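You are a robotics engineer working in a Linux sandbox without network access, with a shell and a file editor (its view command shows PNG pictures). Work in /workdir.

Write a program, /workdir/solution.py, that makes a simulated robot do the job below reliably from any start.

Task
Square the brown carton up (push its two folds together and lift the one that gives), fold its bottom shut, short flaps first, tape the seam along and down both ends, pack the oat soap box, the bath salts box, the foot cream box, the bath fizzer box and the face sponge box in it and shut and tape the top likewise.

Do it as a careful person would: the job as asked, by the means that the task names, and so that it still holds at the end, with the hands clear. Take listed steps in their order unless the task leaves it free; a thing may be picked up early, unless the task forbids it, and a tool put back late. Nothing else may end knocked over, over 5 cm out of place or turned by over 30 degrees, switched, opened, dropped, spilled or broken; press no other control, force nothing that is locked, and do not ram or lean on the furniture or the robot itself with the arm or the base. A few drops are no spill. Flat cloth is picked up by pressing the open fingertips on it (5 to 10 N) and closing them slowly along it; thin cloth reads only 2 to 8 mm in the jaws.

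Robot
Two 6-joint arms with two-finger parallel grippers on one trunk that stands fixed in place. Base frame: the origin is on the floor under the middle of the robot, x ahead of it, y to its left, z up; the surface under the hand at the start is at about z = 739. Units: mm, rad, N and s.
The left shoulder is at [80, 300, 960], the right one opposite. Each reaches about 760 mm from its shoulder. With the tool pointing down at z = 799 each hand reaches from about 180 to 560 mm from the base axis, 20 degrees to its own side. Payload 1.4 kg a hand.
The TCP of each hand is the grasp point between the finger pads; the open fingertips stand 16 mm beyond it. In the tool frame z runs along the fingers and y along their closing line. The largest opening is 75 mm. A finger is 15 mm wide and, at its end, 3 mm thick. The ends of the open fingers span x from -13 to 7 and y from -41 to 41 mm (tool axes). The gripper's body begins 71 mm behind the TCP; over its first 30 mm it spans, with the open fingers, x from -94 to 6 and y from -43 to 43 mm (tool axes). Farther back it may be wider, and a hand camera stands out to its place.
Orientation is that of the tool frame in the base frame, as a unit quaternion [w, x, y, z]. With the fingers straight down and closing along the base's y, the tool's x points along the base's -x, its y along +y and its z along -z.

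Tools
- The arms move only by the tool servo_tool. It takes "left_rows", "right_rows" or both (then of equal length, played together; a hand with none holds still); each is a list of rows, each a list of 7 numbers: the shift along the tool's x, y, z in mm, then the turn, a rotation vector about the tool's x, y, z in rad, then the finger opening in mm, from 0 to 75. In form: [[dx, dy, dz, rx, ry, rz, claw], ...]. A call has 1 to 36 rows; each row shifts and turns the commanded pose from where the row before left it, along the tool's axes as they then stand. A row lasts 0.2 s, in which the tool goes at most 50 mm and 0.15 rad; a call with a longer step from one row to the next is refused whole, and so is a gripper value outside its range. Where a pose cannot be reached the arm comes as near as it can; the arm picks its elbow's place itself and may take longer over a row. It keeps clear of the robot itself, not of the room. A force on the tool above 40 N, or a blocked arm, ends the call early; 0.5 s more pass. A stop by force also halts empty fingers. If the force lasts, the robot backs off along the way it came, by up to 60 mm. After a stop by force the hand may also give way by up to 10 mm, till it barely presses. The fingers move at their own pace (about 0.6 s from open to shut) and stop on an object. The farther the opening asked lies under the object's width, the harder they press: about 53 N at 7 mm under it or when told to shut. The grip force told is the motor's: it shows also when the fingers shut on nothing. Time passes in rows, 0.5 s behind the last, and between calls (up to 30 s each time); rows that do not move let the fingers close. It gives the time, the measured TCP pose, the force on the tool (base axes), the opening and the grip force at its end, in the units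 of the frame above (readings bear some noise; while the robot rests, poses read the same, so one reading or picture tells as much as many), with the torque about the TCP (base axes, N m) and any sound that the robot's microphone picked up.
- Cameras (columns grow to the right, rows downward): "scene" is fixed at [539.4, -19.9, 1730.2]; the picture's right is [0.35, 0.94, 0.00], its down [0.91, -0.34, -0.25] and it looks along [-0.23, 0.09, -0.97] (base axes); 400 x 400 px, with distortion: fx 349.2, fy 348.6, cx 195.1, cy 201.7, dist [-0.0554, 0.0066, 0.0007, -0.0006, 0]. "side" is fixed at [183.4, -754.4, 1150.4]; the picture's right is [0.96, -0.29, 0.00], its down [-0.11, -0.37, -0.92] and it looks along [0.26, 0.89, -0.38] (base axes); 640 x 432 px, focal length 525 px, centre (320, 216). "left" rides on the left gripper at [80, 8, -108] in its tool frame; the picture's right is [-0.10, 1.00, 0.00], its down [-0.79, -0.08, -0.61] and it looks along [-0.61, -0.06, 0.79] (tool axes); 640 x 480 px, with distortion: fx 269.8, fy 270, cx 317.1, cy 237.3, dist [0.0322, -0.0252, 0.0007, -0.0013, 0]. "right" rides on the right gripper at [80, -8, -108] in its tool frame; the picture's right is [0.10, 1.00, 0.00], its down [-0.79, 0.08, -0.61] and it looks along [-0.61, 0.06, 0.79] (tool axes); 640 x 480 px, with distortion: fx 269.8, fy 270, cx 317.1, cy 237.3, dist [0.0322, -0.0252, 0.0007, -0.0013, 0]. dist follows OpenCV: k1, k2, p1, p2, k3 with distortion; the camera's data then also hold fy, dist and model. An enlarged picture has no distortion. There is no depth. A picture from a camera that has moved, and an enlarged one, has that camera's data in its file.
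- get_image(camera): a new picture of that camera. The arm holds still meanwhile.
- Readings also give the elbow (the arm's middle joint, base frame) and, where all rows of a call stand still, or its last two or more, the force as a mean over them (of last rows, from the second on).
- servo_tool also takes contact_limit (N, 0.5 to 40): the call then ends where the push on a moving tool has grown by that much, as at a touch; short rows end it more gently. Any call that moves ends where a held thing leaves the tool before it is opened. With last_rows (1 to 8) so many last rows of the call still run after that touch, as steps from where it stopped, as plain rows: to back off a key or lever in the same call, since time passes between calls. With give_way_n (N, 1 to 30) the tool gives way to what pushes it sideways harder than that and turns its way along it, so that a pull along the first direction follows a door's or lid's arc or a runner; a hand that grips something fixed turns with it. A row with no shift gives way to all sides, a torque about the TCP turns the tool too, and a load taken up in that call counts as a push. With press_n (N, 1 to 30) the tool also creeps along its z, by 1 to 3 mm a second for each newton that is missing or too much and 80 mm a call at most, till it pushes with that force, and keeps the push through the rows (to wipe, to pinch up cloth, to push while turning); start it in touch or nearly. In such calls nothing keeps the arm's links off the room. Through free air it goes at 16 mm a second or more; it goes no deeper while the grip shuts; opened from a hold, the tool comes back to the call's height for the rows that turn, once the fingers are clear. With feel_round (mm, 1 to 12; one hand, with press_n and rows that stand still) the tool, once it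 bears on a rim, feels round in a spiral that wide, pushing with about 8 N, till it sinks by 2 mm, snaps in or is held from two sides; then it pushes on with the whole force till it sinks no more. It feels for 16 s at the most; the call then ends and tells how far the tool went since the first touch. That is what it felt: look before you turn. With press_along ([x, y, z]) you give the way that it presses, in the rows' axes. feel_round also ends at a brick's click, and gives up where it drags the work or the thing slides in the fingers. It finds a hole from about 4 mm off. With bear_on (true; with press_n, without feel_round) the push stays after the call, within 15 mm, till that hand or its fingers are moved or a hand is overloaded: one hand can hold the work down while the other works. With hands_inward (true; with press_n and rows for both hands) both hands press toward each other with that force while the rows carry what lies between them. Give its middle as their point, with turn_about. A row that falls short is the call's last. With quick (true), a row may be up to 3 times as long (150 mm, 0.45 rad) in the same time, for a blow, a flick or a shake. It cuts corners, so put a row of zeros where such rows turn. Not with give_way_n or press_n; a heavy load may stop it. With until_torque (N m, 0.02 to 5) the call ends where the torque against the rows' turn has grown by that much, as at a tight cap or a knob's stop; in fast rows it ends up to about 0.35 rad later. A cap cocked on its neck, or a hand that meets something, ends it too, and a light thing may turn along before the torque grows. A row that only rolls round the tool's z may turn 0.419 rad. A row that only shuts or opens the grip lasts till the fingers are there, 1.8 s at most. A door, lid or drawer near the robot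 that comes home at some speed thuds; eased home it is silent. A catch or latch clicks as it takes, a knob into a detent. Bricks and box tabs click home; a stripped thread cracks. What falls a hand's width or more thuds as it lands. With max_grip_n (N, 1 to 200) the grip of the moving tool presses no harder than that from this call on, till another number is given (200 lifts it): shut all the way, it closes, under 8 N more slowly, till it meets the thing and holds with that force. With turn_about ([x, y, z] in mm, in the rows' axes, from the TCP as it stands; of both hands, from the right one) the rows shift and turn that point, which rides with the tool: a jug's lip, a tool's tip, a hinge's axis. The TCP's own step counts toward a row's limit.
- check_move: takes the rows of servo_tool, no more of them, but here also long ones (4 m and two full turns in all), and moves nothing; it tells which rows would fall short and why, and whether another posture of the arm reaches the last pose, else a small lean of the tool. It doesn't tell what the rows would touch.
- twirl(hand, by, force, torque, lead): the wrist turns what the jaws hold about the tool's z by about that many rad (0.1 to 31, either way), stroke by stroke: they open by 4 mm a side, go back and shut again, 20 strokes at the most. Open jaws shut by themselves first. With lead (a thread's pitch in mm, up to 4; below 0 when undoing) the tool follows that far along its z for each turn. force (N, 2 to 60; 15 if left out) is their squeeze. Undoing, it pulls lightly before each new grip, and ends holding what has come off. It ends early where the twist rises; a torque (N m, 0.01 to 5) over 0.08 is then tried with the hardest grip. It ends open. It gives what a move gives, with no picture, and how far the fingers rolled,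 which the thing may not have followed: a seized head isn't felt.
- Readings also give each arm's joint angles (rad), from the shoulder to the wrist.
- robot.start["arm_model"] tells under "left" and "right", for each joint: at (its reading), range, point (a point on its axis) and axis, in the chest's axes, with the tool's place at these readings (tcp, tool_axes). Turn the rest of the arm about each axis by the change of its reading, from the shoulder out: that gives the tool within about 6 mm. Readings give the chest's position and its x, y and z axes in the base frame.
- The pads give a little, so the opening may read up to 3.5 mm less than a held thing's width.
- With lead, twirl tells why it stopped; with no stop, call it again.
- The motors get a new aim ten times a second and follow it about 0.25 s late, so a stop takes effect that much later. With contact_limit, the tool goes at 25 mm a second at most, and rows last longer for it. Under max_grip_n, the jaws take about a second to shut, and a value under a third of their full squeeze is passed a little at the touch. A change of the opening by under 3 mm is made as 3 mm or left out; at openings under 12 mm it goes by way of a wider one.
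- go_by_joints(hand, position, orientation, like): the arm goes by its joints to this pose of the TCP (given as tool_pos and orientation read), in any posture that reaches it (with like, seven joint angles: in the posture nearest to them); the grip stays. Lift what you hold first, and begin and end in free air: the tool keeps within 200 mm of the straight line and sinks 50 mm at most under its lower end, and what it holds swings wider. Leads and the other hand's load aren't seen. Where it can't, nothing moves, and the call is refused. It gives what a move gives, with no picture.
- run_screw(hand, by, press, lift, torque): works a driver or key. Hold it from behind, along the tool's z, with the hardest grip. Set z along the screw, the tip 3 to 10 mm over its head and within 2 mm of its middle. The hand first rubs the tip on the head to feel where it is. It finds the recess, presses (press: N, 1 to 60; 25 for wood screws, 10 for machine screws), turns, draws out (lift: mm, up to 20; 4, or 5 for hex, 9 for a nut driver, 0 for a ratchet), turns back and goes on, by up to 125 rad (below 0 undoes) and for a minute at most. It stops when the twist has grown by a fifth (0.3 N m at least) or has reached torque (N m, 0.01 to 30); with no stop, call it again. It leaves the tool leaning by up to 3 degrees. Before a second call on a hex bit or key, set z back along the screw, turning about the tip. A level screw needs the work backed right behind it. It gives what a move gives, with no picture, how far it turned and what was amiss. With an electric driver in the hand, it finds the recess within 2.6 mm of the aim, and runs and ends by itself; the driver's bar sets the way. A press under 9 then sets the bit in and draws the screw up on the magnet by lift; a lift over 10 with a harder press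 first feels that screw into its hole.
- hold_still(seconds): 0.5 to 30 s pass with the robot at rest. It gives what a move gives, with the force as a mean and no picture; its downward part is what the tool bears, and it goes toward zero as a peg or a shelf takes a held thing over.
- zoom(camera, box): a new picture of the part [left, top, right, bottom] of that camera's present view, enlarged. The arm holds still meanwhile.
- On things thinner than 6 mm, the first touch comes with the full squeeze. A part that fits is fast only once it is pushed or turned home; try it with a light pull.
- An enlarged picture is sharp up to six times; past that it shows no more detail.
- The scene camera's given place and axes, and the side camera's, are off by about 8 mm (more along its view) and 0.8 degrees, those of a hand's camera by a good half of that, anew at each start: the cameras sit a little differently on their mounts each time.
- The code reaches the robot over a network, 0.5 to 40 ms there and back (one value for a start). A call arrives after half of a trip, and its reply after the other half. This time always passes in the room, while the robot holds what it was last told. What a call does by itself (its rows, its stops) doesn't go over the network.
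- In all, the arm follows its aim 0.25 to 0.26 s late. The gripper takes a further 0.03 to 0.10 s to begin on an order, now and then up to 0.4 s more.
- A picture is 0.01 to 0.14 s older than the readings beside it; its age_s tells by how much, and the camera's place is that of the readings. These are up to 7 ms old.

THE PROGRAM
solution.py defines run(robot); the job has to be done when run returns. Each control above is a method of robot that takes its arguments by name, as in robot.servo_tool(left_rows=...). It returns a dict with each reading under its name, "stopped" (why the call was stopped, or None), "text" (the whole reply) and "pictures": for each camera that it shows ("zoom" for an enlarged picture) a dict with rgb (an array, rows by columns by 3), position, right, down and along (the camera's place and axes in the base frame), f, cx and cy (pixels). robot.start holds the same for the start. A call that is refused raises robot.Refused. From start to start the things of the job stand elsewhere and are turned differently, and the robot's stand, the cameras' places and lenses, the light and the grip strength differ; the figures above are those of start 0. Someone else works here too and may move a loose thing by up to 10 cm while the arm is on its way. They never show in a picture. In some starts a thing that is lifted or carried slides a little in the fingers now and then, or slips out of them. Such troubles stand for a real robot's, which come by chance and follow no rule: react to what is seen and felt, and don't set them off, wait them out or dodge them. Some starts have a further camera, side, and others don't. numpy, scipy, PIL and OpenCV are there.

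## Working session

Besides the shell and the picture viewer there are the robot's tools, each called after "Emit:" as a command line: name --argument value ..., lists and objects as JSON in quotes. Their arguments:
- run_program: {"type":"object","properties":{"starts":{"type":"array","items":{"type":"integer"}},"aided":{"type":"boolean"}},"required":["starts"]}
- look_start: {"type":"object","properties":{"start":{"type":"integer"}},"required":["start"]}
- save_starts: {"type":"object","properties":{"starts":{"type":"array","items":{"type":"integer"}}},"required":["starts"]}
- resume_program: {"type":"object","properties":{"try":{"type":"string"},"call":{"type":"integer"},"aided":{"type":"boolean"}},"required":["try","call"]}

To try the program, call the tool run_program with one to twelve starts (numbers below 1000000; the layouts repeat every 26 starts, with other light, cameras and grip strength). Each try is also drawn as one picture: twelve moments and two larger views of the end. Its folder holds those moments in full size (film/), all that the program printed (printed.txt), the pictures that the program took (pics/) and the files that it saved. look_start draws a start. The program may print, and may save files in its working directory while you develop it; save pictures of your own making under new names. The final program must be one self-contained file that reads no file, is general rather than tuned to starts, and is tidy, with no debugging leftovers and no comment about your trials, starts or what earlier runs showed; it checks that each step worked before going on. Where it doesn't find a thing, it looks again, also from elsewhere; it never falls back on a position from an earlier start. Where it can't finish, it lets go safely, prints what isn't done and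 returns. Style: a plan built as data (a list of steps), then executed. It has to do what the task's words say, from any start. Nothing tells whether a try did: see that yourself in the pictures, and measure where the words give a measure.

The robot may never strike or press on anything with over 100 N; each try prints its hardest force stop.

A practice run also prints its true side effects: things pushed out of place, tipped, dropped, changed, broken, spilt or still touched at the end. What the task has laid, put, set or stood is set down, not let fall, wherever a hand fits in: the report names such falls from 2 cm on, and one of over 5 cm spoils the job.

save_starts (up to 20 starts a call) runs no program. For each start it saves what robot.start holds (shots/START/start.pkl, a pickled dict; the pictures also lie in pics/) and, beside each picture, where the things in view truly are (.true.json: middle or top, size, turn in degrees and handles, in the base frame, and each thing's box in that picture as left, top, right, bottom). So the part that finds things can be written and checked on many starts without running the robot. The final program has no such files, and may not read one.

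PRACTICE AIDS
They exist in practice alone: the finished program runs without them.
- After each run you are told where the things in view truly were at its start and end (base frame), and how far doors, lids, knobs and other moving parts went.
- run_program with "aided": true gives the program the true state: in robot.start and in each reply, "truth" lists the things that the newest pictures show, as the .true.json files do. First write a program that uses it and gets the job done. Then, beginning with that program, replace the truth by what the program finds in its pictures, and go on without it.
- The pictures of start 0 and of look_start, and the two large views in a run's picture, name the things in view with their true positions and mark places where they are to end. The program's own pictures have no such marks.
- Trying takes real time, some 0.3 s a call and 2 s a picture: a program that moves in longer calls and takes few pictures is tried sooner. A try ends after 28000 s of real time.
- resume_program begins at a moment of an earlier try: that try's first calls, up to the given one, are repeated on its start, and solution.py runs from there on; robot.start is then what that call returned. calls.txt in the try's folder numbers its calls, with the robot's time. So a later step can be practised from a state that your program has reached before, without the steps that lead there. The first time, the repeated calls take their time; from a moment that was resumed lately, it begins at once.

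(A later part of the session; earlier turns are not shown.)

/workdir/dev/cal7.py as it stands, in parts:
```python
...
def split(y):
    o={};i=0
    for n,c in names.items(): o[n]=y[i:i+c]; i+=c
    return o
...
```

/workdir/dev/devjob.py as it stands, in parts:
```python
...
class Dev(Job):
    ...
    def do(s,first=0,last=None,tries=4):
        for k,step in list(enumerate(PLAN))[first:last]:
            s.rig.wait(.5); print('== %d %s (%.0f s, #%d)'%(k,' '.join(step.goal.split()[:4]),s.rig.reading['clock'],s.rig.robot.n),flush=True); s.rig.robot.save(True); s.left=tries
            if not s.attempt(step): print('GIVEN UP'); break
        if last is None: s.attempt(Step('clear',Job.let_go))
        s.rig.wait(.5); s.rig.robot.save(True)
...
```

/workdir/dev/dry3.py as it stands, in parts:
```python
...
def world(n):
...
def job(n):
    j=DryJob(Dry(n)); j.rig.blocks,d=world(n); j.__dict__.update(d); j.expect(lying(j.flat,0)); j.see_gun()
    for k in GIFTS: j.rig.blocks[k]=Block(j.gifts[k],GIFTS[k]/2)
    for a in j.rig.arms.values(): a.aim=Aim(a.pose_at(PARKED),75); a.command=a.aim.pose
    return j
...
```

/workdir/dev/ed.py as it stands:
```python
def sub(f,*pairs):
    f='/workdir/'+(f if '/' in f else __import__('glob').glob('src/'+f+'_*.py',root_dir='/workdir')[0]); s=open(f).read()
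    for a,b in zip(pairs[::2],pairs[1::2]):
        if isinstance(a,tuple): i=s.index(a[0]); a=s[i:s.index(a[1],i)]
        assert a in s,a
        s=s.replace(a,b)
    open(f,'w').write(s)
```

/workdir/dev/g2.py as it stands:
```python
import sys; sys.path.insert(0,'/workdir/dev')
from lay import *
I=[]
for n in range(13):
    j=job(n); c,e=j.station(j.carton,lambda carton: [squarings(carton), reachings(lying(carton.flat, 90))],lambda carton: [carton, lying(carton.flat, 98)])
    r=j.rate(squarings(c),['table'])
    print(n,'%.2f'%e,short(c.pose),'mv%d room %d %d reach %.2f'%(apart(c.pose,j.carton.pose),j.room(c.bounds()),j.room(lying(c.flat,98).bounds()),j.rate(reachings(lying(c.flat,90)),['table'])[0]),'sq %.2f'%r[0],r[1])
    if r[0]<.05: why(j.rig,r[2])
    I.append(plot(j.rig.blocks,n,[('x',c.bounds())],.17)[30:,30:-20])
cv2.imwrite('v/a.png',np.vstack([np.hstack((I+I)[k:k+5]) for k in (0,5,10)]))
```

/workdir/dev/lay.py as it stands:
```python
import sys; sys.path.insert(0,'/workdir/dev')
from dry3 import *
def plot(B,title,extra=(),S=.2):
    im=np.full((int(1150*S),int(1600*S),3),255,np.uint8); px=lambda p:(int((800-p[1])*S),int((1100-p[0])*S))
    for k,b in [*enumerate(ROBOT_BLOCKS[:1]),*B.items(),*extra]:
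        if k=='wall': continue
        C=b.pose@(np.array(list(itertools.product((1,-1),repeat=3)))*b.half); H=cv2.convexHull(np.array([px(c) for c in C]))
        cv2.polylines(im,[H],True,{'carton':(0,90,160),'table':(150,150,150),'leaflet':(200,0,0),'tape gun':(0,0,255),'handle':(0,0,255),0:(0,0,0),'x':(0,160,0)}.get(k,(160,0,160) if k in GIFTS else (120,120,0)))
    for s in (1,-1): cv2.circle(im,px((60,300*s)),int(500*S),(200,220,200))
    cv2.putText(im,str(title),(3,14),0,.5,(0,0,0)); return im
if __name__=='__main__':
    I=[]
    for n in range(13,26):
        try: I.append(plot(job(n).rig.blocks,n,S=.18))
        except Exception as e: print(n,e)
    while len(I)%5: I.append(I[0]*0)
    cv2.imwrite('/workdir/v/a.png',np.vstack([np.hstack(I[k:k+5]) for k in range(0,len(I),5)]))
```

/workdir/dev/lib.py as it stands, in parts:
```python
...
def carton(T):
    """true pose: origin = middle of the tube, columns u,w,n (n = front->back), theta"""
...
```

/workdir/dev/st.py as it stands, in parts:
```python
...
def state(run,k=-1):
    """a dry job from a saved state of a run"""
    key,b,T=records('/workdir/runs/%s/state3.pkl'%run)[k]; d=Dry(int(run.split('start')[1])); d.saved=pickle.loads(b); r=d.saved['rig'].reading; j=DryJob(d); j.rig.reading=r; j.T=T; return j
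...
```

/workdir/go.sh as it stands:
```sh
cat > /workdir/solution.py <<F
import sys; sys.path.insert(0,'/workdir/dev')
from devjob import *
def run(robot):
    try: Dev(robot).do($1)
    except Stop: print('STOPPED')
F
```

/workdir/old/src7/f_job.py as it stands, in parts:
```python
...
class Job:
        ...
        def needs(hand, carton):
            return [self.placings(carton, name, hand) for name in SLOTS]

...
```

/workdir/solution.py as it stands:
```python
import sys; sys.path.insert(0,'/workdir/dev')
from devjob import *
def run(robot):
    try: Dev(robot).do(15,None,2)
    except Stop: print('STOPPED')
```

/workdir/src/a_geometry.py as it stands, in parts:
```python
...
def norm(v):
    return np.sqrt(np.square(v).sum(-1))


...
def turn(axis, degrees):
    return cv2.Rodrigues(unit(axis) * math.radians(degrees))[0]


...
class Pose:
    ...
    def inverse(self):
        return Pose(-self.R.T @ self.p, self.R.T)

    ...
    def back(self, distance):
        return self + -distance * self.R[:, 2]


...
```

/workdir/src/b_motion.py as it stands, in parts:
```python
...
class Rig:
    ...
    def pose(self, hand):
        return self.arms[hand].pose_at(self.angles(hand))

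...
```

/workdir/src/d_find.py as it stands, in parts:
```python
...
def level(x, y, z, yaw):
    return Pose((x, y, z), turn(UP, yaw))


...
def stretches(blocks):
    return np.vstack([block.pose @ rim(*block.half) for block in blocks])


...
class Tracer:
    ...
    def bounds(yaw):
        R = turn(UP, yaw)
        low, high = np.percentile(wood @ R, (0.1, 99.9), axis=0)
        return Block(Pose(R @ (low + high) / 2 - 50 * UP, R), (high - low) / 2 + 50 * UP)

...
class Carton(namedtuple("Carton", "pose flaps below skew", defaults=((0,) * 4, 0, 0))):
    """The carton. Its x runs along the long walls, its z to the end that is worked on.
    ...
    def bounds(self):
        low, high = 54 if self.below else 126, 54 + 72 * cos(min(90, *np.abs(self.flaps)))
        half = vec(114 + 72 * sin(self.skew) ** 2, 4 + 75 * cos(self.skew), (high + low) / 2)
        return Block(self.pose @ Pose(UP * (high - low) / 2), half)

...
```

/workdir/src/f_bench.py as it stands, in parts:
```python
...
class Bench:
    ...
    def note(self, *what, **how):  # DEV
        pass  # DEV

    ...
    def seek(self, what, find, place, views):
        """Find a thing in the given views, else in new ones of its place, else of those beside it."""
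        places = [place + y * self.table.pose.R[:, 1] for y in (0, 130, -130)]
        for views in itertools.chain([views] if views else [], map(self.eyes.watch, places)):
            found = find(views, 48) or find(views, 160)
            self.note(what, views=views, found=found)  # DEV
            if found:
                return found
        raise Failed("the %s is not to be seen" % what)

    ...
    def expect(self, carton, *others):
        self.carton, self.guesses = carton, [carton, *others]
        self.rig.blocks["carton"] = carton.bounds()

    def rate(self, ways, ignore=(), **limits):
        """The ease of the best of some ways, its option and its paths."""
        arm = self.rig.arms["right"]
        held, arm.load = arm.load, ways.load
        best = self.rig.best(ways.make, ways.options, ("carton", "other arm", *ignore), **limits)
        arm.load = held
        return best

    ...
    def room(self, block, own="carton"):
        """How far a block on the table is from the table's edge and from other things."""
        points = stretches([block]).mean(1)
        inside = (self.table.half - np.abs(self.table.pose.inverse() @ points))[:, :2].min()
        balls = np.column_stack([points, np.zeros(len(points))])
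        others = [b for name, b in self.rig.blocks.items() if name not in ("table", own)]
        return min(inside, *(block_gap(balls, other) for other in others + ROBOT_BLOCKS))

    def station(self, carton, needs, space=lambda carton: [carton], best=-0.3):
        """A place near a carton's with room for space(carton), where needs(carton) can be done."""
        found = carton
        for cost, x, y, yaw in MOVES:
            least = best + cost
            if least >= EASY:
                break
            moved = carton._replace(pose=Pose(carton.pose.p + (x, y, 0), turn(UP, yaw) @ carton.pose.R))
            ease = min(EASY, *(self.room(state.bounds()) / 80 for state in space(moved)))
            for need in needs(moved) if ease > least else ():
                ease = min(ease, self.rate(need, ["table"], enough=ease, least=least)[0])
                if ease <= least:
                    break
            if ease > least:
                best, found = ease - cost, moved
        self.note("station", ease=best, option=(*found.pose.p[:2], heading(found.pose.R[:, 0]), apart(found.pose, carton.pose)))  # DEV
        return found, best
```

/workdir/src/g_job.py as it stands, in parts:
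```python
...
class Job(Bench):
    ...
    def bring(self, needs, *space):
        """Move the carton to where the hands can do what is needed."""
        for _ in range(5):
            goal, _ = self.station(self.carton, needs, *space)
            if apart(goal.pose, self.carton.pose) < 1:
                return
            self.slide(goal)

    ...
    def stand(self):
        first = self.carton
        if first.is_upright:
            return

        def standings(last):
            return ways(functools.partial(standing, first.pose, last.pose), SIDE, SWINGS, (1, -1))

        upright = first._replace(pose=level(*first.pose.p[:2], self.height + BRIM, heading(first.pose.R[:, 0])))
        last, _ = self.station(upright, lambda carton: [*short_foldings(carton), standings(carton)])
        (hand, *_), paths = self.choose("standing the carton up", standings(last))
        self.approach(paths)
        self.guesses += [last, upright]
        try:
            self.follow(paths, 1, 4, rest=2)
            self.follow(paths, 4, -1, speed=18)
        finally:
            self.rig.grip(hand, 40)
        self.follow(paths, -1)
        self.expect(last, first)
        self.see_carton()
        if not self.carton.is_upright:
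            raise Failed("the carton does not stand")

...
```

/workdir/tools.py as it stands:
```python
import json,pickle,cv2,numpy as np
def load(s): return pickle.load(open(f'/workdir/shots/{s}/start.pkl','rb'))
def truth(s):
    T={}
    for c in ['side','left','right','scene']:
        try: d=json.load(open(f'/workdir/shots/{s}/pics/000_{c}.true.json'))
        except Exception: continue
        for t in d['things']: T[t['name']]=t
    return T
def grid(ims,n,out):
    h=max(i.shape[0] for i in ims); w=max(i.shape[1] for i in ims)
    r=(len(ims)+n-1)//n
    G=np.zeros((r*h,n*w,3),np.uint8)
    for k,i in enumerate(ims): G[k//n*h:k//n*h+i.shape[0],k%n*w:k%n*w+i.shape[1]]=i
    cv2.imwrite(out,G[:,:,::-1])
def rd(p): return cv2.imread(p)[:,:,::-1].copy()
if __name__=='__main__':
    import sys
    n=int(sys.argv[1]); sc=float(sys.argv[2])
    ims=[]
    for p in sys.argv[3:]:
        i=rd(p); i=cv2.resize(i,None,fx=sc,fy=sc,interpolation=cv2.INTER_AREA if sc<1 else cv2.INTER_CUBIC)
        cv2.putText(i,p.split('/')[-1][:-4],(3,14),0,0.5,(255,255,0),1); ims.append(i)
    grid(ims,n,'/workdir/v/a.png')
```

```bash
cd /workdir && python3 - <<'F'
import sys; sys.path.insert(0,'/workdir/dev')
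from ed import sub
sub('f','others = [b for name, b in self.rig.blocks.items() if name not in ("table", own)]','others = [Block(b.pose, b.half + 300 * UP) for name, b in self.rig.blocks.items() if name not in ("table", own)]',
('MOVES = ','Ways = '),'''MOVES = [vec(*move) for move in itertools.product(range(-270, 181, 30), range(-240, 241, 40), range(-80, 81, 8))]
NUDGES = [vec(*move) for move in itertools.product((0, 15, -15), (0, 10, -10, 20, -20), (0, 4, -4))]
''',
('    def station(','        self.note("station"'),'''    def station(self, carton, needs, space=lambda carton: [carton]):
        """A place near a carton's with room for space(carton), where needs(carton) can be done."""
        def cost(move):
            return 0.08 * move.any() + norm(move * (1, 1, 2)) / 3000

        best, chosen, found = -0.4, ZERO, carton
        for moves in (MOVES, NUDGES):
            for move in sorted((chosen + move for move in moves), key=cost):
                least = best + cost(move)
                if least >= EASY:
                    break
                moved = carton._replace(pose=Pose(carton.pose.p + move * (1, 1, 0), turn(UP, move[2]) @ carton.pose.R))
                ease = min(EASY, *(self.room(state.bounds()) / 80 for state in space(moved)))
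                for need in needs(moved) if ease > least else ():
                    ease = min(ease, self.rate(need, ["table"], enough=ease, least=least)[0])
                    if ease <= least:
                        break
                if ease > least:
                    best, chosen, found = ease - cost(move), move, moved
''','        return found, best','        return found')
sub('g','goal, _ = self.station','goal = self.station','last, _ = self.station','last = self.station')
sub('dev/g2.py','c,e=j','e=0;c=j')
F
python3 dev/g2.py | grep -v station
```

```text
0 0.00 377,-102/74 mv0 room -24 -102 reach 0.02 sq 0.08 (30, 0, -20)
1 0.00 465,-135/66 mv0 room 3 -96 reach 0.61 sq 0.29 (30, 0.4, -20)
2 0.00 479,-160/94 mv0 room 18 -65 reach 0.57 sq 0.12 (30, 0.4, -20)
3 0.00 486,-176/101 mv0 room 6 -71 reach 0.70 sq -0.09 (30, 0.2, 0)
    left 0.06:bath f 0.20:bath f 0.20:bath f 0.20:bath f
    right -0.09:tape g -0.09:tape g 0.20:reach 0.61:reach
4 0.00 416,-178/87 mv0 room 18 -93 reach 0.10 sq 0.43 (30, 0.2, 20)
5 0.00 477,-11/94 mv0 room 16 -59 reach 0.58 sq 0.08 (30, 0.4, 20)
6 0.00 311,-219/51 mv0 room -25 -50 reach 0.19 sq -0.33 (42, 0.2, 20)
    left -0.14:reach -0.12:reach -0.12:reach -0.12:reach
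    right -0.29:0 -0.33:0 -0.31:0 0.21:j2
7 0.00 376,-64/60 mv0 room -19 -87 reach 0.28 sq -0.17 (42, 0.2, 0)
    left -0.06:bath f -0.06:bath f -0.06:bath f -0.06:bath f
    right -0.05:0 -0.05:0 -0.17:0 0.43:j2
8 0.00 481,-26/99 mv0 room 38 -81 reach 0.49 sq -0.09 (30, 0.4, -20)
    left 0.57:bath f 0.56:bath f 0.56:bath f 0.56:bath f
    right -0.09:tape g -0.02:tape g 0.96:reach 1.03:reach
9 0.00 475,-282/64 mv0 room -3 -85 reach 0.69 sq -0.14 (42, 0.4, -20)
    left -0.14:reach -0.14:reach -0.14:reach -0.14:reach
    right -0.13:tape t -0.03:tape t 0.71:j4 0.64:j2
10 0.00 468,105/152 mv0 room -3 -73 reach 0.35 sq -1.08 (30, 0.4, -20)
    left -0.19:0 -0.12:0 -0.12:0 -0.12:0
    right -1.08:reach -1.03:reach -0.85:reach -0.24:reach
11 0.00 384,-223/66 mv0 room -16 -99 reach 0.35 sq 0.06 (42, 0.2, 20)
12 0.00 402,-90/74 mv0 room 0 -124 reach 0.26 sq -0.03 (30, 0.4, -20)
    left 0.18:oat so 0.28:bath s 0.28:bath s 0.28:bath s
    right -0.03:tape t 0.05:tape t 0.05:0 0.56:j2
```

```bash
cd /workdir && python3 - <<'F'
import sys; sys.path.insert(0,'/workdir/dev')
from ed import sub
sub('f','[Block(b.pose, b.half + 300 * UP) for name, b in self.rig.blocks.items() if','[Block(b.pose, b.half + 60 * UP * name.endswith("tray"))\n                  for name, b in self.rig.blocks.items() if')
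F
python3 dev/g2.py | grep -v station | cut -c1-3,8-; python3 -c "
import sys; sys.path.insert(0,'dev')
from dry3 import *
print(world(0)[0]['leaflet'].pose.p,world(0)[0]['leaflet'].half,world(0)[0]['leaflet'].pose.R[2])"
```

```text
0 0467,-62/66 mv114 room 0 0 reach 0.58 sq 0.36 (30, 0.4, -20)
1 0465,-135/66 mv0 room 21 21 reach 0.61 sq 0.29 (30, 0.4, -20)
2 0479,-160/82 mv23 room 24 20 reach 0.69 sq 0.25 (30, 0.4, 0)
3 0441,-176/77 mv93 room 22 8 reach 0.47 sq 0.07 (30, 0.2, -20)
4 0416,-178/79 mv15 room 69 54 reach 0.30 sq 0.31 (30, 0, -20)
5 0477,-11/94 mv0 room 16 11 reach 0.58 sq 0.08 (30, 0.4, 20)
6 0416,-249/79 mv165 room 21 15 reach 0.33 sq 0.24 (30, 0.2, 0)
7 0406,-74/72 mv55 room 38 31 reach 0.31 sq 0.27 (30, 0.2, 0)
8 0466,-16/87 mv42 room 28 31 reach 0.53 sq 0.30 (30, 0.4, -20)
9 0460,-252/72 mv49 room 16 6 reach 0.79 sq 0.08 (30, 0.4, -20)
10  438,105/116 mv102 room 34 53 reach 0.36 sq 0.26 (30, 0.4, 0)
11  399,-223/74 mv30 room 20 36 reach 0.29 sq 0.42 (30, 0.4, 20)
12  402,-90/74 mv0 room 0 16 reach 0.26 sq -0.03 (30, 0.4, -20)
   t 0.18:oat so 0.28:bath s 0.28:bath s 0.28:bath s
   ht -0.03:tape t 0.05:tape t 0.05:0 0.56:j2
[695.6  12.5 870. ] [150. 212.   3.] [0.9 0.  0.5]
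```

```bash
cd /workdir && grep -n "def find_leaflet" -A22 src/d_find.py; grep -n "def find_tray" -A14 src/d_find.py
```

```text
244:def find_leaflet(views, table):
245-    sheet = solid((298, 420, 0))
246-    guess = table.pose @ Pose(table.half * (-1, 1, 1) + (500, -550, 130), turn(EY, -60))
247-    for reach, swing in ((80, 12), (200, 40)):
248-        pose, support = Tracer(views).locate(sheet, guess, reach, range(-swing, swing + 1, 4), 10)
249-        if support > 0.55:
250-            break
251-    return Block(pose, vec(150, 212, 3))
252-
253-
254-def flat_shape(flat):
255-    """The flat carton and the two slots between its upper flaps."""
256-    slots = [Block(flat @ Pose((-35, s * 88, 4)), 37 * EY) for s in (-1, 1)]
257-    return [Block(flat, vec(186, 126, 4))] + slots
258-
259-
260-class Carton(namedtuple("Carton", "pose flaps below skew", defaults=((0,) * 4, 0, 0))):
261-    """The carton. Its x runs along the long walls, its z to the end that is worked on.
262-
263-    The flaps there go round from +x (short, long, short, long), in degrees inward;
264-    below is the angle of those at the other end, and skew how far it is from square.
265-    """
266-
239:def find_tray(views, size, guess):
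240-    pose, _ = Tracer(views, "wood").locate(solid(size), guess, 48, range(0, 180, 4))
241-    return solid(size)(pose)[0]
242-
243-
244-def find_leaflet(views, table):
245-    sheet = solid((298, 420, 0))
246-    guess = table.pose @ Pose(table.half * (-1, 1, 1) + (500, -550, 130), turn(EY, -60))
247-    for reach, swing in ((80, 12), (200, 40)):
248-        pose, support = Tracer(views).locate(sheet, guess, reach, range(-swing, swing + 1, 4), 10)
249-        if support > 0.55:
250-            break
251-    return Block(pose, vec(150, 212, 3))
252-
253-
```

```bash
cd /workdir && python3 - <<'F'
import sys; sys.path.insert(0,'/workdir/dev')
from ed import sub
sub('d','return Block(pose, vec(150, 212, 3))','return Block(pose.back(25), vec(150, 212, 28))')
F
rm cal/w*.pkl; cat > dry.sh <<'F'
# dry.sh A B [first last]
A=$1; B=$2; shift; shift
python3 dev/dry3.py $A $@ > /tmp/dA.txt 2>&1 & python3 dev/dry3.py $B $@ > /tmp/dB.txt 2>&1; wait
cat /tmp/dA.txt /tmp/dB.txt | python3 -c "
import sys,re
st='';n=0
for l in sys.stdin:
    l=l.rstrip()
    if l.startswith('=='): st=l.split()[1]; t=l
    if 'slide ' in l: n+=1
    if l.startswith('##'): print('slides',n,'\n'+l,end=' '); n=0; continue
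    m=re.match(r'  ([a-z ]+) (-?\d\.\d\d) ',l)
    if l.startswith('  !') or (m and float(m[2])<0.03 and m[1]!='station') or not l.startswith(('  ','==')) or 'File' in l: print('[%s]'%st,re.sub(r' cpu\d+','',l).strip()[:100],end='; ')
"
F
timeout 575 sh dry.sh 0,1,2,3 5,6,10,11
```

```text
(no output)
```

```bash
cd /workdir && pkill -f dry3; tail -n2 /tmp/dA.txt /tmp/dB.txt; sed -n '4,$p' dry.sh > dsum.sh; sh dsum.sh
```

```text
==> /tmp/dA.txt <==
  turning the carton over 0.43 (25 30) cpu61
== 7 bring it within reach (478 s, #260)

==> /tmp/dB.txt <==
  moving the tape gun 0.27 (595,-594/2 0 1) cpu119
  grip  ([-0.  0. -0.] 22 0.1) cpu119
slides 0 
##### 0 [1] squaring 0.02 (30 0.2 0); [1] ! ('right', 543, 260, 105) margin 0.71 ['tape tray']; [1] ! ('right', 543, 262, 234, 229) margin 0.71 ['tape tray']; [1] ! ('right', 543, 262, 236, 229) margin 0.71 ['tape tray']; [2] standing the carton up -0.01 (right -36 -1); [2] ! ('right', 543, 288, 102) margin 0.51 [0]; slides 9 
##### 1 [9] reaching the oat soap box 0.01 ((-15 -10 -24) 0); [9] ! ('left', 543, 481, 475, 186) margin 0.06 ['gift tray']; slides 7 
##### 2 [12] pack the face sponge box: there is no room to set the face sponge box down; slides 7 
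##### 3 slides 6 
##### 5 [3] the short flaps 0.02 ((15 0) (40 0)); slides 9 
##### 6 [10] the gap in the carton 0.01 (0 20); [11] ! ('left', 543, 481, 475, 186) margin 0.23 ['gift tray']; slides 10 
##### 10 [5] moving the tape gun -0.02 (666,-99/75 30 1); [16] moving the tape gun -0.02 (666,-99/75 15 -1); slides 9 
##### 11 [9] reaching the oat soap box -0.15 ((45 -10 24) 0); [9] ! ('left', 543, 481, 475, 172, 102) margin -0.01 []; [9] ! ('left', 543, 481, 475, 186) margin -0.05 []; [9] ! ('left', 543, 481, 475, 187) margin -0.11 []; [9] ! ('left', 543, 481, 475, 195) margin -0.01 []; 
```

```bash
cd /workdir && python3 - <<'F'
import sys; sys.path.insert(0,'/workdir/dev')
from ed import sub
sub('g','near = [block for other, block in blocks.items() if other not in (name, "handle")]',
'near = [Block(block.pose + -6 * UP * other.endswith("tray"), block.half)\n                for other, block in blocks.items() if other not in (name, "handle")]',
('        for x, y, yaw in SPOTS:','                holds = '),'''        for x, y, yaw in SPOTS:
            pose = level(x, y, self.height + box.half[2], yaw)
            on_tray = inside(Block(pose, box.half), self.rig.blocks["gift tray"]) > 20
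            pose += 7 * on_tray * UP
            if best[0] < EASY and self.room(Block(pose, box.half), [name] + ["gift tray"] * int(on_tray)) > 30:
''','range(240, 521, 40), range(-40, 641, 40)','range(240, 521, 30), range(-40, 641, 30)')
sub('f',('    def room(','        balls = np'),'''    def room(self, block, own=("carton",)):
        """How far a block on the table is from the table's edge and from other things."""
        points = stretches([block]).mean(1)
''','("table", own)','("table", *own)','min(inside, *(block','min(inside(block, self.table), *(block',
'class Bench:','''def inside(block, area):
    """How far a block keeps from the edges of the one that it stands on."""
    at = area.pose.inverse() @ block.pose
    return (area.half - np.abs(at.p) - np.abs(at.R) @ block.half)[:2].min()


class Bench:''')
sub('e','(8 * sin(tilt), half[2] + 1)','((8 + abs(twist) / 3) * sin(tilt), half[2] + 1)')
F
cat > dev/g3.py <<'F'
import sys; sys.path.insert(0,'/workdir/dev')
from dry3 import *
for n in map(int,sys.argv[1].split(',')):
    j=job(n); print('##',n); j.expect(Carton(level(430,-60,j.height+51,70),below=90)); j.expect(j.station(j.carton,placings))
    try: j.do(8,14,1)
    except Stop: pass
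F
python3 dev/g3.py 1,2,9 >/tmp/dA.txt 2>&1 & python3 dev/g3.py 11,3,7 > /tmp/dB.txt 2>&1; wait; sh dsum.sh; grep -h reaching /tmp/d[AB].txt
```

```text
slides 0 
## 1 [9] ! ('left', 546, 484, 478, 187) margin 0.13 ['gift tray']; slides 0 
## 2 slides 0 
## 9 [8] packing the bath salts box -0.00 (5 -8 180 180 20); [9] ! ('left', 546, 484, 478, 187) margin 0.28 ['gift tray']; [9] packing the oat soap box -0.02 (5 -8 0 180 20); [10] the gap in the carton -0.03 (0 20); [11] packing the foot cream box -0.01 (12 -8 0 180 20); [12] packing the face sponge box -0.01 (12 -8 180 180 20); [13] packing the bath fizzer box -0.02 (5 -8 180 180 20); slides 0 
## 11 [9] reaching the oat soap box 0.02 ((45 -20 24) 0); [9] ! ('left', 546, 484, 478, 187) margin 0.07 ['gift tray']; slides 0 
## 3 [10] the gap in the carton 0.02 (0 20); slides 0 
## 7   reaching the bath salts box 0.25 ((0 10 0) 180) cpu1
  reaching the oat soap box 0.07 ((0 -20 -12) 0) cpu2
  reaching the foot cream box 0.23 ((30 0 0) 180) cpu3
  reaching the face sponge box 0.32 ((30 0 0) 180) cpu3
  reaching the bath fizzer box 0.12 ((45 0 0) 180) cpu4
  reaching the face sponge box 0.11 ((-15 0 0) 90) cpu10
  reaching the bath salts box 0.32 ((0 10 0) 180) cpu9
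  reaching the oat soap box 0.06 ((30 -20 24) 0) cpu10
  reaching the foot cream box 0.27 ((30 0 0) 180) cpu10
  reaching the face sponge box 0.24 ((30 0 0) 180) cpu11
  reaching the bath fizzer box 0.16 ((45 0 12) 180) cpu11
  reaching the bath salts box 0.18 ((45 0 12) 0) cpu0
  reaching the oat soap box 0.02 ((45 -20 24) 0) cpu1
  reaching the foot cream box 0.37 ((45 0 0) 180) cpu1
  reaching the face sponge box 0.48 ((30 0 0) 180) cpu2
  reaching the bath fizzer box 0.38 ((45 0 0) 180) cpu3
  reaching the foot cream box 0.18 ((0 0 0) 0) cpu10
  reaching the face sponge box 0.40 ((30 0 0) 0) cpu2
```

```bash
cd /workdir && python3 - <<'F'
import sys; sys.path.insert(0,'/workdir/dev')
from ed import sub
sub('f','own=("carton",)):','own=("carton",), overhang=0):','min(inside(block, self.table), *','min(inside(block, self.table) + overhang, *',
'self.room(state.bounds()) / 80 for state in space(moved))','self.room(state.bounds(), overhang=overhang) / 80 for state in space(moved))',
'        best, chosen, found = -0.4, ZERO, carton\n','        overhang = 45 if carton.below else 20 * carton.is_flat\n        best, chosen, found = -0.4, ZERO, carton\n')
F
python3 dev/g3.py 9 >/tmp/dA.txt 2>&1 & python3 dev/g3.py 3,6 > /tmp/dB.txt 2>&1; wait; sh dsum.sh; sh go.sh "0,None,3"
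```

```text
slides 0 
## 9 [9] ! ('left', 546, 484, 478, 187) margin 0.16 ['gift tray']; slides 0 
## 3 slides 0 
## 6 [11] ! ('left', 546, 484, 478, 187) margin 0.23 ['gift tray']; 
```

Emit:
run_program --starts '[1,13,16]' --aided true

```text
start 1: the program ran to its end; ended at 322 s after 186 calls; force stops 0; side effects: none; picture: runs/078_start1/film.png
truly, at the start (base frame, mm): brown carton middle [496.0, -67.0, 732.0], turned -114.0 degrees; oat soap box middle [653.0, 165.0, 753.0], turned 71.0 degrees; brown carton inside top [456.0, -48.0, 808.0], turned -114.0 degrees; bath salts box middle [568.0, 193.0, 756.0], turned 76.0 degrees; foot cream box middle [640.0, 273.0, 753.0], turned -15.0 degrees; bath fizzer box middle [707.0, 336.0, 757.0], turned -21.0 degrees; face sponge box middle [621.0, 360.0, 752.0], turned -12.0 degrees; brown carton back bottom flap middle [354.0, -167.0, 741.0], turned to 0.0 degrees (shut 90.0, open 0.0); brown carton right bottom flap middle [343.0, -201.0, 734.0], turned to -0.0 degrees (shut 90.0, open 0.0); brown carton front bottom flap middle [415.0, -30.0, 732.0], turned to 0.0 degrees (shut 90.0, open 0.0); brown carton back wall middle [435.0, -203.0, 741.0], turned to 178.0 degrees (shut 90.0, open 0.0); brown carton left bottom flap middle [433.0, 0.0, 738.0], turned to 0.0 degrees (shut 90.0, open 0.0); brown carton right wall middle [421.0, -236.0, 734.0], turned to 2.0 degrees (shut 90.0, open 0.0); brown carton left wall middle [511.0, -35.0, 738.0], turned to 2.0 degrees (shut 90.0, open 0.0); brown carton back top flap middle [516.0, -240.0, 741.0], turned to 0.0 degrees (shut 90.0, open 0.0); brown carton right top flap middle [498.0, -270.0, 734.0], turned to -0.0 degrees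 (shut 90.0, open 0.0)
truly, at the end (base frame, mm): brown carton middle [531.0, 3.0, 732.0], turned -118.0 degrees; oat soap box middle [653.0, 165.0, 753.0], turned 71.0 degrees; brown carton inside top [491.0, 24.0, 809.0], turned -118.0 degrees; bath salts box middle [568.0, 194.0, 756.0], turned 76.0 degrees; foot cream box middle [640.0, 273.0, 753.0], turned -15.0 degrees; bath fizzer box middle [707.0, 336.0, 757.0], turned -21.0 degrees; face sponge box middle [621.0, 361.0, 752.0], turned -12.0 degrees; brown carton back top flap middle [539.0, -171.0, 741.0], turned to 0.4 degrees (shut 90.0, open 0.0); brown carton front bottom flap middle [452.0, 45.0, 732.0], turned to 0.1 degrees (shut 90.0, open 0.0); brown carton back bottom flap middle [382.0, -87.0, 741.0], turned to 0.5 degrees (shut 90.0, open 0.0); brown carton front top flap middle [609.0, -38.0, 732.0], turned to 0.0 degrees (shut 90.0, open 0.0); brown carton right top flap middle [519.0, -200.0, 734.0], turned to -0.1 degrees (shut 90.0, open 0.0); brown carton left bottom flap middle [472.0, 74.0, 738.0], turned to 0.3 degrees (shut 90.0, open 0.0); brown carton right bottom flap middle [369.0, -120.0, 734.0], turned to -0.1 degrees (shut 90.0, open 0.0); brown carton left top flap middle [622.0, -6.0, 738.0], turned to 0.1 degrees (shut 90.0, open 0.0); brown carton back wall middle [460.0, -129.0, 741.0], turned to 178.0 degrees (shut 90.0, open 0.0)
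truly, parts that move: brown carton back bottom flap turns from 90 (shut) to 0 (open) degrees: 0 at the start, -0.2 to 0.6 on the way, 0.5 at the end; brown carton right bottom flap turns from 90 (shut) to 0 (open) degrees: -0 at the start, -2.3 to 0.5 on the way, -0.1 at the end; brown carton front bottom flap turns from 90 (shut) to 0 (open) degrees: 0 at the start, 0 to 0.3 on the way, 0.1 at the end; brown carton back wall turns from 90 (shut) to 0 (open) degrees: 178 at the start, 178 to 178 on the way, 178 at the end; brown carton left bottom flap turns from 90 (shut) to 0 (open) degrees: 0 at the start, 0 to 0.4 on the way, 0.3 at the end; brown carton right wall turns from 90 (shut) to 0 (open) degrees: 2 at the start, 2 to 2 on the way, 2 at the end; brown carton left wall turns from 90 (shut) to 0 (open) degrees: 2 at the start, 2 to 2 on the way, 2 at the end; brown carton back top flap turns from 90 (shut) to 0 (open) degrees: 0 at the start, -0.4 to 0.5 on the way, 0.4 at the end
481 -152  737] az70 w0 th2.0 
  open  (-4.5 -4.2 354 353) 
  open  (-3 -3.08 355 354) 
square the carton up: the carton's folds do not give
  tips [188.    5.4 -23.5] [-197.7  -12.1  -29. ] [546, 263, 250]
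#83 L e[-11  -6   0] F[-2 -2  3] w0 R e[-2  1 -1] F[ 0  0 -1] w0 c[ 485 -147  736] az69 w0 th2.0 
   saw carton 486,-145 az69 sk90.0 f0,0,0,0 q68,39,36,40,33,27 | err 2,1,2 a0.1 sk88.0 f0,0,0,0
  station 0.16 (471 -125 69.4 25) 
  slide  (1 [0. 4. 0.] (0.481 (40 0)) (0.527 (10 0))) 
  lags  (3,7/-4,-3 -1,8/-8,0 0,6/-6,-2) 
   saw carton 473,-124 az69 sk90.0 f0,0,0,0 q68 | err 0,2,2 a0.7 sk88.0 f0,0,0,0
  station 0.25 (473 -124 69.9 0) 
  squaring 0.26 (30 0.4 -20) 
  slipped  5.5 
#115 slipped L e[-62 -70  17] F[ 2  0 -1] w0 R e[ 7 57 32] F[ 1 -1  1] w0 c[ 463 -185  736] az81 w0 th2.0 
  slipped  3 
#120 slipped L e[-16 -13   0] F[0 1 1] w0 R e[ 8 13 12] F[0 0 3] w0 c[ 476 -170  737] az79 w0 th2.0 
  slipped  0.5 
#125 slipped L e[-15 -14   0] F[3 2 2] w0 R e[12 13 15] F[ 0 -1  4] w0 c[ 489 -151  737] az79 w0 th2.0 
  slipped  -2 
#131 slipped L e[-64 -68  15] F[-1  0  0] w0 R e[ 5 58 30] F[0 1 0] w0 c[ 492 -172  736] az83 w0 th2.0 
  slipped  -4.5 
#137 slipped L e[-63 -68  16] F[0 0 0] w0 R e[ 6 57 30] F[0 0 0] w0 c[513 -96 736] az69 w0 th2.0 
  slipped  -7 
#143 slipped L e[-65 -67  15] F[-1  0  0] w0 R e[ 7 57 33] F[1 1 1] w0 c[527 -89 736] az72 w0 th2.0 
square the carton up: the carton's folds do not give
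  tips [177.6  -4.  -23.4] [-197.1  -11.2  -30.3] [546, 263, 250]
#146 L e[-14 -17   9] F[-2 -2  4] w0 R e[ 0  1 -2] F[ 0  0 -1] w0 c[546 -66 737] az64 w0 th2.0 
   saw carton 546,-65 az65 sk90.0 f0,0,0,0 q66,34,41,39,35,34 | err 0,1,2 a0.9 sk88.0 f0,0,0,0
  station 0.15 (501 -105 85.8 100) 
  slide  (1 [-50.   4.   0.] (0.437 (10 30)) (0.259 (40 0))) 
  lags  (-30,18/8,-7 -25,10/13,-9 -21,5/17,-9 -21,3/19,-8 -20,0/20,-4 -20,-1/20,-2 -20,0/20,-3) 
   saw carton 505,-54 az59 sk90.0 f0,0,0,0 q73 | err 72,67,1 a-145.9 sk88.0 f0,0,0,0
  station 0.15 (475 -84.1 79.3 82.4) 
  slide  (1 [0. 4. 0.] (0.49 (10 0)) (0.382 (40 0))) 
  >> stopped in row 2 (left hand): the arm was blocked (hand on something outside); the commanded pose is now the measured one
square the carton up: stopped in row 2 (left hand): the arm was blocked (hand on something outside); the commanded pose is now the measured one
  tips [-14.6   0.2  89.1] [  -0.7   -0.4 -190.4] [546, 255, 159, 147]
#181 L e[0 0 0] F[1 0 0] w0 R e[0 0 0] F[-1  1 -1] w0 c[495 -63 736] az62 w0 th2.0 
STOPPED

start 13: the program ran to its end; ended at 742 s after 382 calls; force stops 0; side effects: none; picture: runs/078_start13/film.png
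truly, at the start (base frame, mm): brown carton middle [474.0, 43.0, 745.0], turned -93.0 degrees; oat soap box middle [369.0, 291.0, 766.0], turned 28.0 degrees; brown carton inside top [430.0, 45.0, 821.0], turned -93.0 degrees; bath salts box middle [325.0, 370.0, 769.0], turned 33.0 degrees; foot cream box middle [432.0, 380.0, 766.0], turned -58.0 degrees; bath fizzer box middle [524.0, 380.0, 770.0], turned -64.0 degrees; face sponge box middle [477.0, 457.0, 765.0], turned -55.0 degrees; brown carton front bottom flap middle [385.0, 47.0, 745.0], turned to 0.0 degrees (shut 90.0, open 0.0); brown carton back bottom flap middle [378.0, -102.0, 754.0], turned to 0.0 degrees (shut 90.0, open 0.0); brown carton left bottom flap middle [391.0, 82.0, 751.0], turned to 0.0 degrees (shut 90.0, open 0.0); gift tray middle [419.0, 373.0, 749.0], turned -60.0 degrees; brown carton right bottom flap middle [380.0, -138.0, 747.0], turned to -0.0 degrees (shut 90.0, open 0.0); brown carton back wall middle [467.0, -107.0, 754.0], turned to 178.0 degrees (shut 90.0, open 0.0); brown carton left wall middle [476.0, 78.0, 751.0], turned to 2.0 degrees (shut 90.0, open 0.0); brown carton right wall middle [465.0, -142.0, 747.0], turned to 2.0 degrees (shut 90.0, open 0.0); brown carton front top flap middle [563.0, 39.0, 745.0], turned to 0.0 degrees (shut 90.0, open 0.0)
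truly, at the end (base frame, mm): brown carton middle [449.0, -109.0, 869.0], turned -29.0 degrees; oat soap box middle [340.0, 345.0, 766.0], turned 18.0 degrees; brown carton inside top [486.0, -42.0, 914.0], turned -29.0 degrees; bath salts box middle [311.0, 430.0, 769.0], turned 23.0 degrees; foot cream box middle [417.0, 423.0, 766.0], turned -68.0 degrees; bath fizzer box middle [508.0, 406.0, 770.0], turned -75.0 degrees; face sponge box middle [476.0, 490.0, 765.0], turned -66.0 degrees; brown carton front bottom flap middle [462.0, -85.0, 947.0], turned to 45.3 degrees (shut 90.0, open 0.0); brown carton left bottom flap middle [422.0, -7.0, 918.0], turned to 87.3 degrees (shut 90.0, open 0.0); brown carton right bottom flap middle [552.0, -77.0, 918.0], turned to 87.8 degrees (shut 90.0, open 0.0); brown carton front top flap middle [450.0, -108.0, 780.0], turned to 1.8 degrees (shut 90.0, open 0.0); brown carton back bottom flap middle [516.0, 8.0, 953.0], turned to 29.1 degrees (shut 90.0, open 0.0); brown carton left wall middle [389.0, 12.0, 869.0], turned to 89.0 degrees (shut 90.0, open 0.0); brown carton right wall middle [585.0, -96.0, 869.0], turned to 89.0 degrees (shut 90.0, open 0.0); brown carton back wall middle [525.0, 25.0, 869.0], turned to 91.0 degrees (shut 90.0, open 0.0); brown carton left top flap middle [389.0, 12.0, 784.0], turned to 0.3 degrees (shut 90.0, open 0.0)
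truly, parts that move: brown carton front bottom flap turns from 90 (shut) to 0 (open) degrees: 0 at the start, -1.5 to 57.9 on the way, 45.3 at the end; brown carton back bottom flap turns from 90 (shut) to 0 (open) degrees: 0 at the start, -14.6 to 41.2 on the way, 29.1 at the end; brown carton left bottom flap turns from 90 (shut) to 0 (open) degrees: 0 at the start, 0 to 142.3 on the way, 87.3 at the end; brown carton right bottom flap turns from 90 (shut) to 0 (open) degrees: -0 at the start, -0.1 to 145.1 on the way, 87.8 at the end; brown carton back wall turns from 90 (shut) to 0 (open) degrees: 178 at the start, 45 to 178 on the way, 91 at the end; brown carton left wall turns from 90 (shut) to 0 (open) degrees: 2 at the start, 2 to 135 on the way, 89 at the end; brown carton right wall turns from 90 (shut) to 0 (open) degrees: 2 at the start, 2 to 135 on the way, 89 at the end; brown carton front top flap turns from 90 (shut) to 0 (open) degrees: 0 at the start, -0.7 to 1.8 on the way, 1.8 at the end
s, #286)
  station 0.12 (499 0.291 150 229) 
  slide  (0.6 [  0.  45. -22.] (0.268 (10 45)) (0.309 (40 45))) 
  lags  (0,3/6,-5 -2,2/4,-4 -1,2/2,-3 -3,2/1,-2 -1,2/1,-2 -2,2/0,-2 -2,2/0,0 -1,3/0,0) 
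   saw carton 471,39 az129 sk2.7 f83,-2,89,0 q65 | err 1,1,1 a-0.1 sk2.6 f85,-2,88,-1
  station 0.15 (501 8.61 149 82.4) 
  slide  (1 [ 60.   0. -22.] (0.244 (40 45)) (0.496 (10 45))) 
  lags  (1,2/-1,-1 2,0/-2,-2 1,1/-1,-2 2,2/-3,-1 1,2/-1,-3 2,2/-1,-2) 
   saw carton 506,9 az151 sk2.3 f85,-2,89,1 q63 | err 0,0,1 a0.0 sk2.6 f85,-1,88,-1
  station 0.17 (506 8.73 151 0) 
  a long flap 0.54 (left ([ 0.5  0.7 -0.5] 61)) 
#321 long L e[-1 -4  5] F[-2  2  0] w0 c[506   8 869] az151 w-89 th88.9 fb58 lb88 rb88 ft1
   saw carton 506,7 az150 sk0.9 f86,47,89,0 q63 | err 0,-1,1 a-1.5 sk1.1 f88,46,88,-1
  a long flap 0.42 (left ([-0.  -0.7 -0.7] 58)) 
#332 long L e[1 0 4] F[-1  2 -1] w0 c[489 -40 869] az150 w-89 th89.1 kb41 fb45 lb87 rb88 kt-2
   saw carton 488,-42 az151 sk0.7 f86,46,2,31 q61 | err 1,0,1 a-0.2 sk1.0 f87,45,88,29
== 5 tape the bottom seam (699 s, #341)
  station 0.25 (488 -42.4 151 0) 
  steadying the carton 0.39 ([-0.5  0.5 -0.7] 90) 
  moving the tape gun -0.15 None 
tape the bottom seam along and down both ends: the arms have no room for moving the tape gun
  tips [ 256.8 -147.2  127.5] [163.9 165.8 123.5] [546, 417, 367, 357]
#341 L e[1 1 2] F[0 0 0] w75 R e[ 0  1 -2] F[ 0 -1  0] w75 c[487 -42 869] az151 w-89 th89.0 kb29 fb45 lb87 rb88 ft2
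   saw carton 488,-43 az151 sk0.6 f86,46,2,30 q62 | err 1,-1,1 a-0.2 sk1.0 f87,45,88,29
   saw tape gun 767,-347 az25
  station 0.25 (488 -43.3 151 0) 
  steadying the carton 0.39 ([-0.5  0.5 -0.7] 90) 
  moving the tape gun -0.15 None 
tape the bottom seam along and down both ends: the arms have no room for moving the tape gun
  tips [ -9.2 162.1  56.7] [-70.8 339.2  68.6] [546, 417, 367, 357]
#359 L e[-2  2  2] F[0 1 0] w75 R e[-1  1  1] F[ 0  1 -1] w75 c[487 -42 869] az151 w-89 th89.0 kb29 fb45 lb87 rb88 ft2
   saw carton 487,-43 az151 sk0.9 f86,46,2,30 q63 | err 0,-1,1 a-0.1 sk1.0 f87,45,88,29
   saw tape gun 767,-347 az25
  station 0.25 (487 -43 151 0) 
  steadying the carton 0.39 ([-0.5  0.5 -0.7] 90) 
  moving the tape gun -0.15 None 
tape the bottom seam along and down both ends: the arms have no room for moving the tape gun
  tips [ -9.4 162.9  54.5] [-73.2 341.2  69.8] [546, 417, 367, 357]
#377 L e[-2  3  0] F[0 2 0] w75 R e[0 0 2] F[0 1 0] w75 c[487 -42 869] az151 w-89 th89.0 kb29 fb45 lb87 rb88 ft2
STOPPED

start 16: the program ran to its end; ended at 409 s after 262 calls; force stops 1, the hardest at 48 N; side effects: none; picture: runs/078_start16/film.png
truly, at the start (base frame, mm): oat soap box middle [508.0, 223.0, 766.0], turned 65.0 degrees; brown carton inside top [417.0, 18.0, 821.0], turned -101.0 degrees; bath salts box middle [426.0, 260.0, 769.0], turned 70.0 degrees; foot cream box middle [505.0, 332.0, 766.0], turned -21.0 degrees; bath fizzer box middle [579.0, 387.0, 770.0], turned -27.0 degrees; face sponge box middle [495.0, 421.0, 765.0], turned -18.0 degrees; brown carton back bottom flap middle [344.0, -120.0, 754.0], turned to 0.0 degrees (shut 90.0, open 0.0); brown carton right bottom flap middle [341.0, -155.0, 747.0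], turned to -0.0 degrees (shut 90.0, open 0.0); brown carton front bottom flap middle [373.0, 27.0, 744.0], turned to 0.0 degrees (shut 90.0, open 0.0); brown carton left bottom flap middle [384.0, 61.0, 751.0], turned to 0.0 degrees (shut 90.0, open 0.0); brown carton back wall middle [432.0, -137.0, 754.0], turned to 178.0 degrees (shut 90.0, open 0.0); brown carton right wall middle [425.0, -172.0, 747.0], turned to 2.0 degrees (shut 90.0, open 0.0); brown carton left wall middle [467.0, 44.0, 751.0], turned to 2.0 degrees (shut 90.0, open 0.0); brown carton back top flap middle [519.0, -154.0, 754.0], turned to 0.0 degrees (shut 90.0, open 0.0); gift tray middle [500.0, 319.0, 749.0], turned -23.0 degrees; brown carton front top flap middle [548.0, -7.0, 744.0], turned to 0.0 degrees (shut 90.0, open 0.0)
truly, at the end (base frame, mm): brown carton middle [418.0, 0.0, 744.0], turned -102.0 degrees; oat soap box middle [508.0, 223.0, 766.0], turned 65.0 degrees; brown carton inside top [375.0, 9.0, 821.0], turned -102.0 degrees; bath salts box middle [426.0, 260.0, 769.0], turned 70.0 degrees; foot cream box middle [505.0, 332.0, 766.0], turned -21.0 degrees; bath fizzer box middle [579.0, 387.0, 770.0], turned -27.0 degrees; face sponge box middle [495.0, 421.0, 765.0], turned -18.0 degrees; brown carton right wall middle [380.0, -181.0, 747.0], turned to 2.0 degrees (shut 90.0, open 0.0); brown carton right bottom flap middle [297.0, -163.0, 747.0], turned to 0.0 degrees (shut 90.0, open 0.0); brown carton back wall middle [388.0, -147.0, 754.0], turned to 178.0 degrees (shut 90.0, open 0.0); brown carton left wall middle [426.0, 34.0, 751.0], turned to 2.0 degrees (shut 90.0, open 0.0); brown carton back bottom flap middle [301.0, -128.0, 753.0], turned to 0.4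 degrees (shut 90.0, open 0.0); brown carton left top flap middle [509.0, 17.0, 751.0], turned to 0.1 degrees (shut 90.0, open 0.0); brown carton left bottom flap middle [343.0, 52.0, 751.0], turned to 0.1 degrees (shut 90.0, open 0.0); brown carton back top flap middle [475.0, -165.0, 753.0], turned to 0.4 degrees (shut 90.0, open 0.0); tape tray middle [424.0, -377.0, 749.0], turned -97.0 degrees
truly, parts that move: brown carton back bottom flap turns from 90 (shut) to 0 (open) degrees: 0 at the start, 0 to 0.5 on the way, 0.4 at the end; brown carton right bottom flap turns from 90 (shut) to 0 (open) degrees: -0 at the start, -0.1 to -0 on the way, 0 at the end; brown carton front bottom flap turns from 90 (shut) to 0 (open) degrees: 0 at the start, -0.1 to 0.1 on the way, 0.1 at the end; brown carton left bottom flap turns from 90 (shut) to 0 (open) degrees: 0 at the start, 0 to 0.1 on the way, 0.1 at the end; brown carton back wall turns from 90 (shut) to 0 (open) degrees: 178 at the start, 156.4 to 178 on the way, 178 at the end; brown carton right wall turns from 90 (shut) to 0 (open) degrees: 2 at the start, 2 to 23.6 on the way, 2 at the end; brown carton left wall turns from 90 (shut) to 0 (open) degrees: 2 at the start, 2 to 23.6 on the way, 2 at the end; brown carton back top flap turns from 90 (shut) to 0 (open) degrees: 0 at the start, 0 to 0.5 on the way, 0.4 at the end
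] w0 R e[ 3 12  7] F[-1  0  0] w0 c[426 -23 749] az70 w0 th2.0 
  >> stopped in row 3 (right hand): the force on the tool passed its limit at 48 N (the readings are from after the stop); the commanded pose is now the measured one
square the carton up: stopped in row 3 (right hand): the force on the tool passed its limit at 48 N (the readings are from after the stop); the commanded pose is now the measured one
  tips [180.   -5.  -30.6] [-188.2    6.   -34.6] [546, 263, 238, 230]
#167 L e[0 0 0] F[-1  0 -1] w0 R e[0 0 0] F[ 0 -1  0] w0 c[426 -23 749] az70 w0 th2.0 
   saw carton 427,-22 az69 sk90.0 f0,0,0,0 q68,38,33,32,28,26 | err 0,1,1 a-0.4 sk88.0 f0,0,0,-99
  station 0.15 (427 -61.6 74 48) 
  slide  (1 [0. 4. 0.] (0.339 (10 0)) (0.481 (40 0))) 
  >> left hand out of reach, approached as far as the arm can: row 1 (row 1: the arm would meet the other arm; short by 4.0 mm and 0.0 rad)
  >> left hand out of reach, approached as far as the arm can: row 1 (row 1: the arm would meet the other arm; short by 5.0 mm and 0.0 rad)
  lags  (1,-2/-9,3 4,-11/-6,-1 3,-31/-4,-11 2,-26/-5,-8) 
   saw carton 424,-44 az72 sk90.0 f0,0,0,0 q67 | err -1,2,0 a0.9 sk88.0 f0,0,0,0
  station 0.16 (409 -53.7 72.8 18) 
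  slide  (1 [0. 4. 0.] (0.324 (25 0)) (0.46 (10 0))) 
  lags  (-1,0/0,-8 -7,-1/-8,-9 -2,0/-5,-6) 
   saw carton 415,-45 az72 sk90.0 f0,0,0,0 q67 | err 1,5,1 a0.3 sk88.0 f0,0,0,-99
  station 0.16 (400 -55.4 72.7 18) 
  slide  (1 [0. 4. 0.] (0.401 (10 0)) (0.416 (10 0))) 
  lags  (-2,0/0,-7 -6,0/-6,-7 -3,1/-4,-6) 
   saw carton 406,-47 az72 sk90.0 f0,0,0,0 q67 | err 2,5,0 a-0.1 sk88.0 f0,0,0,0
  station 0.19 (406 -47.3 72.9 0) 
  squaring 0.19 (30 0.4 0) 
  open  (5.5 3.89 361 361) 
  slipped  7 
#233 slipped L e[-10  -9   0] F[0 1 0] w0 R e[ 5 21  4] F[0 0 0] w0 c[399 -56 751] az71 w0 th2.5 
  slipped  4.5 
#238 slipped L e[-10  -7   1] F[0 1 0] w0 R e[ 7 21  6] F[-2  0  4] w0 c[401 -53 750] az73 w0 th2.0 
  slipped  2 
#244 slipped L e[-54 -49  10] F[0 4 2] w0 R e[12 63 33] F[-1  0  1] w0 c[382 -99 755] az82 w0 th4.4 
  slipped  -0.5 
#249 slipped L e[-15 -11   0] F[0 0 0] w0 R e[22 25 18] F[-1 -2  6] w0 c[385 -72 750] az91 w0 th2.0 
  slipped  -3 
#254 slipped L e[-11  -7   0] F[-1  3  3] w0 R e[26 25 21] F[-1 -2  9] w0 c[400 -59 750] az88 w0 th2.0 
square the carton up: the carton's folds do not give
  tips [191.1   5.  -43.7] [-187.7   -7.8  -47.7] [546, 263, 250]
#257 L e[-9 -4  0] F[-2 -1  2] w0 R e[ 0 11 -4] F[ 1  0 -1] w0 c[403 -73 749] az78 w0 th2.0 
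STOPPED
```

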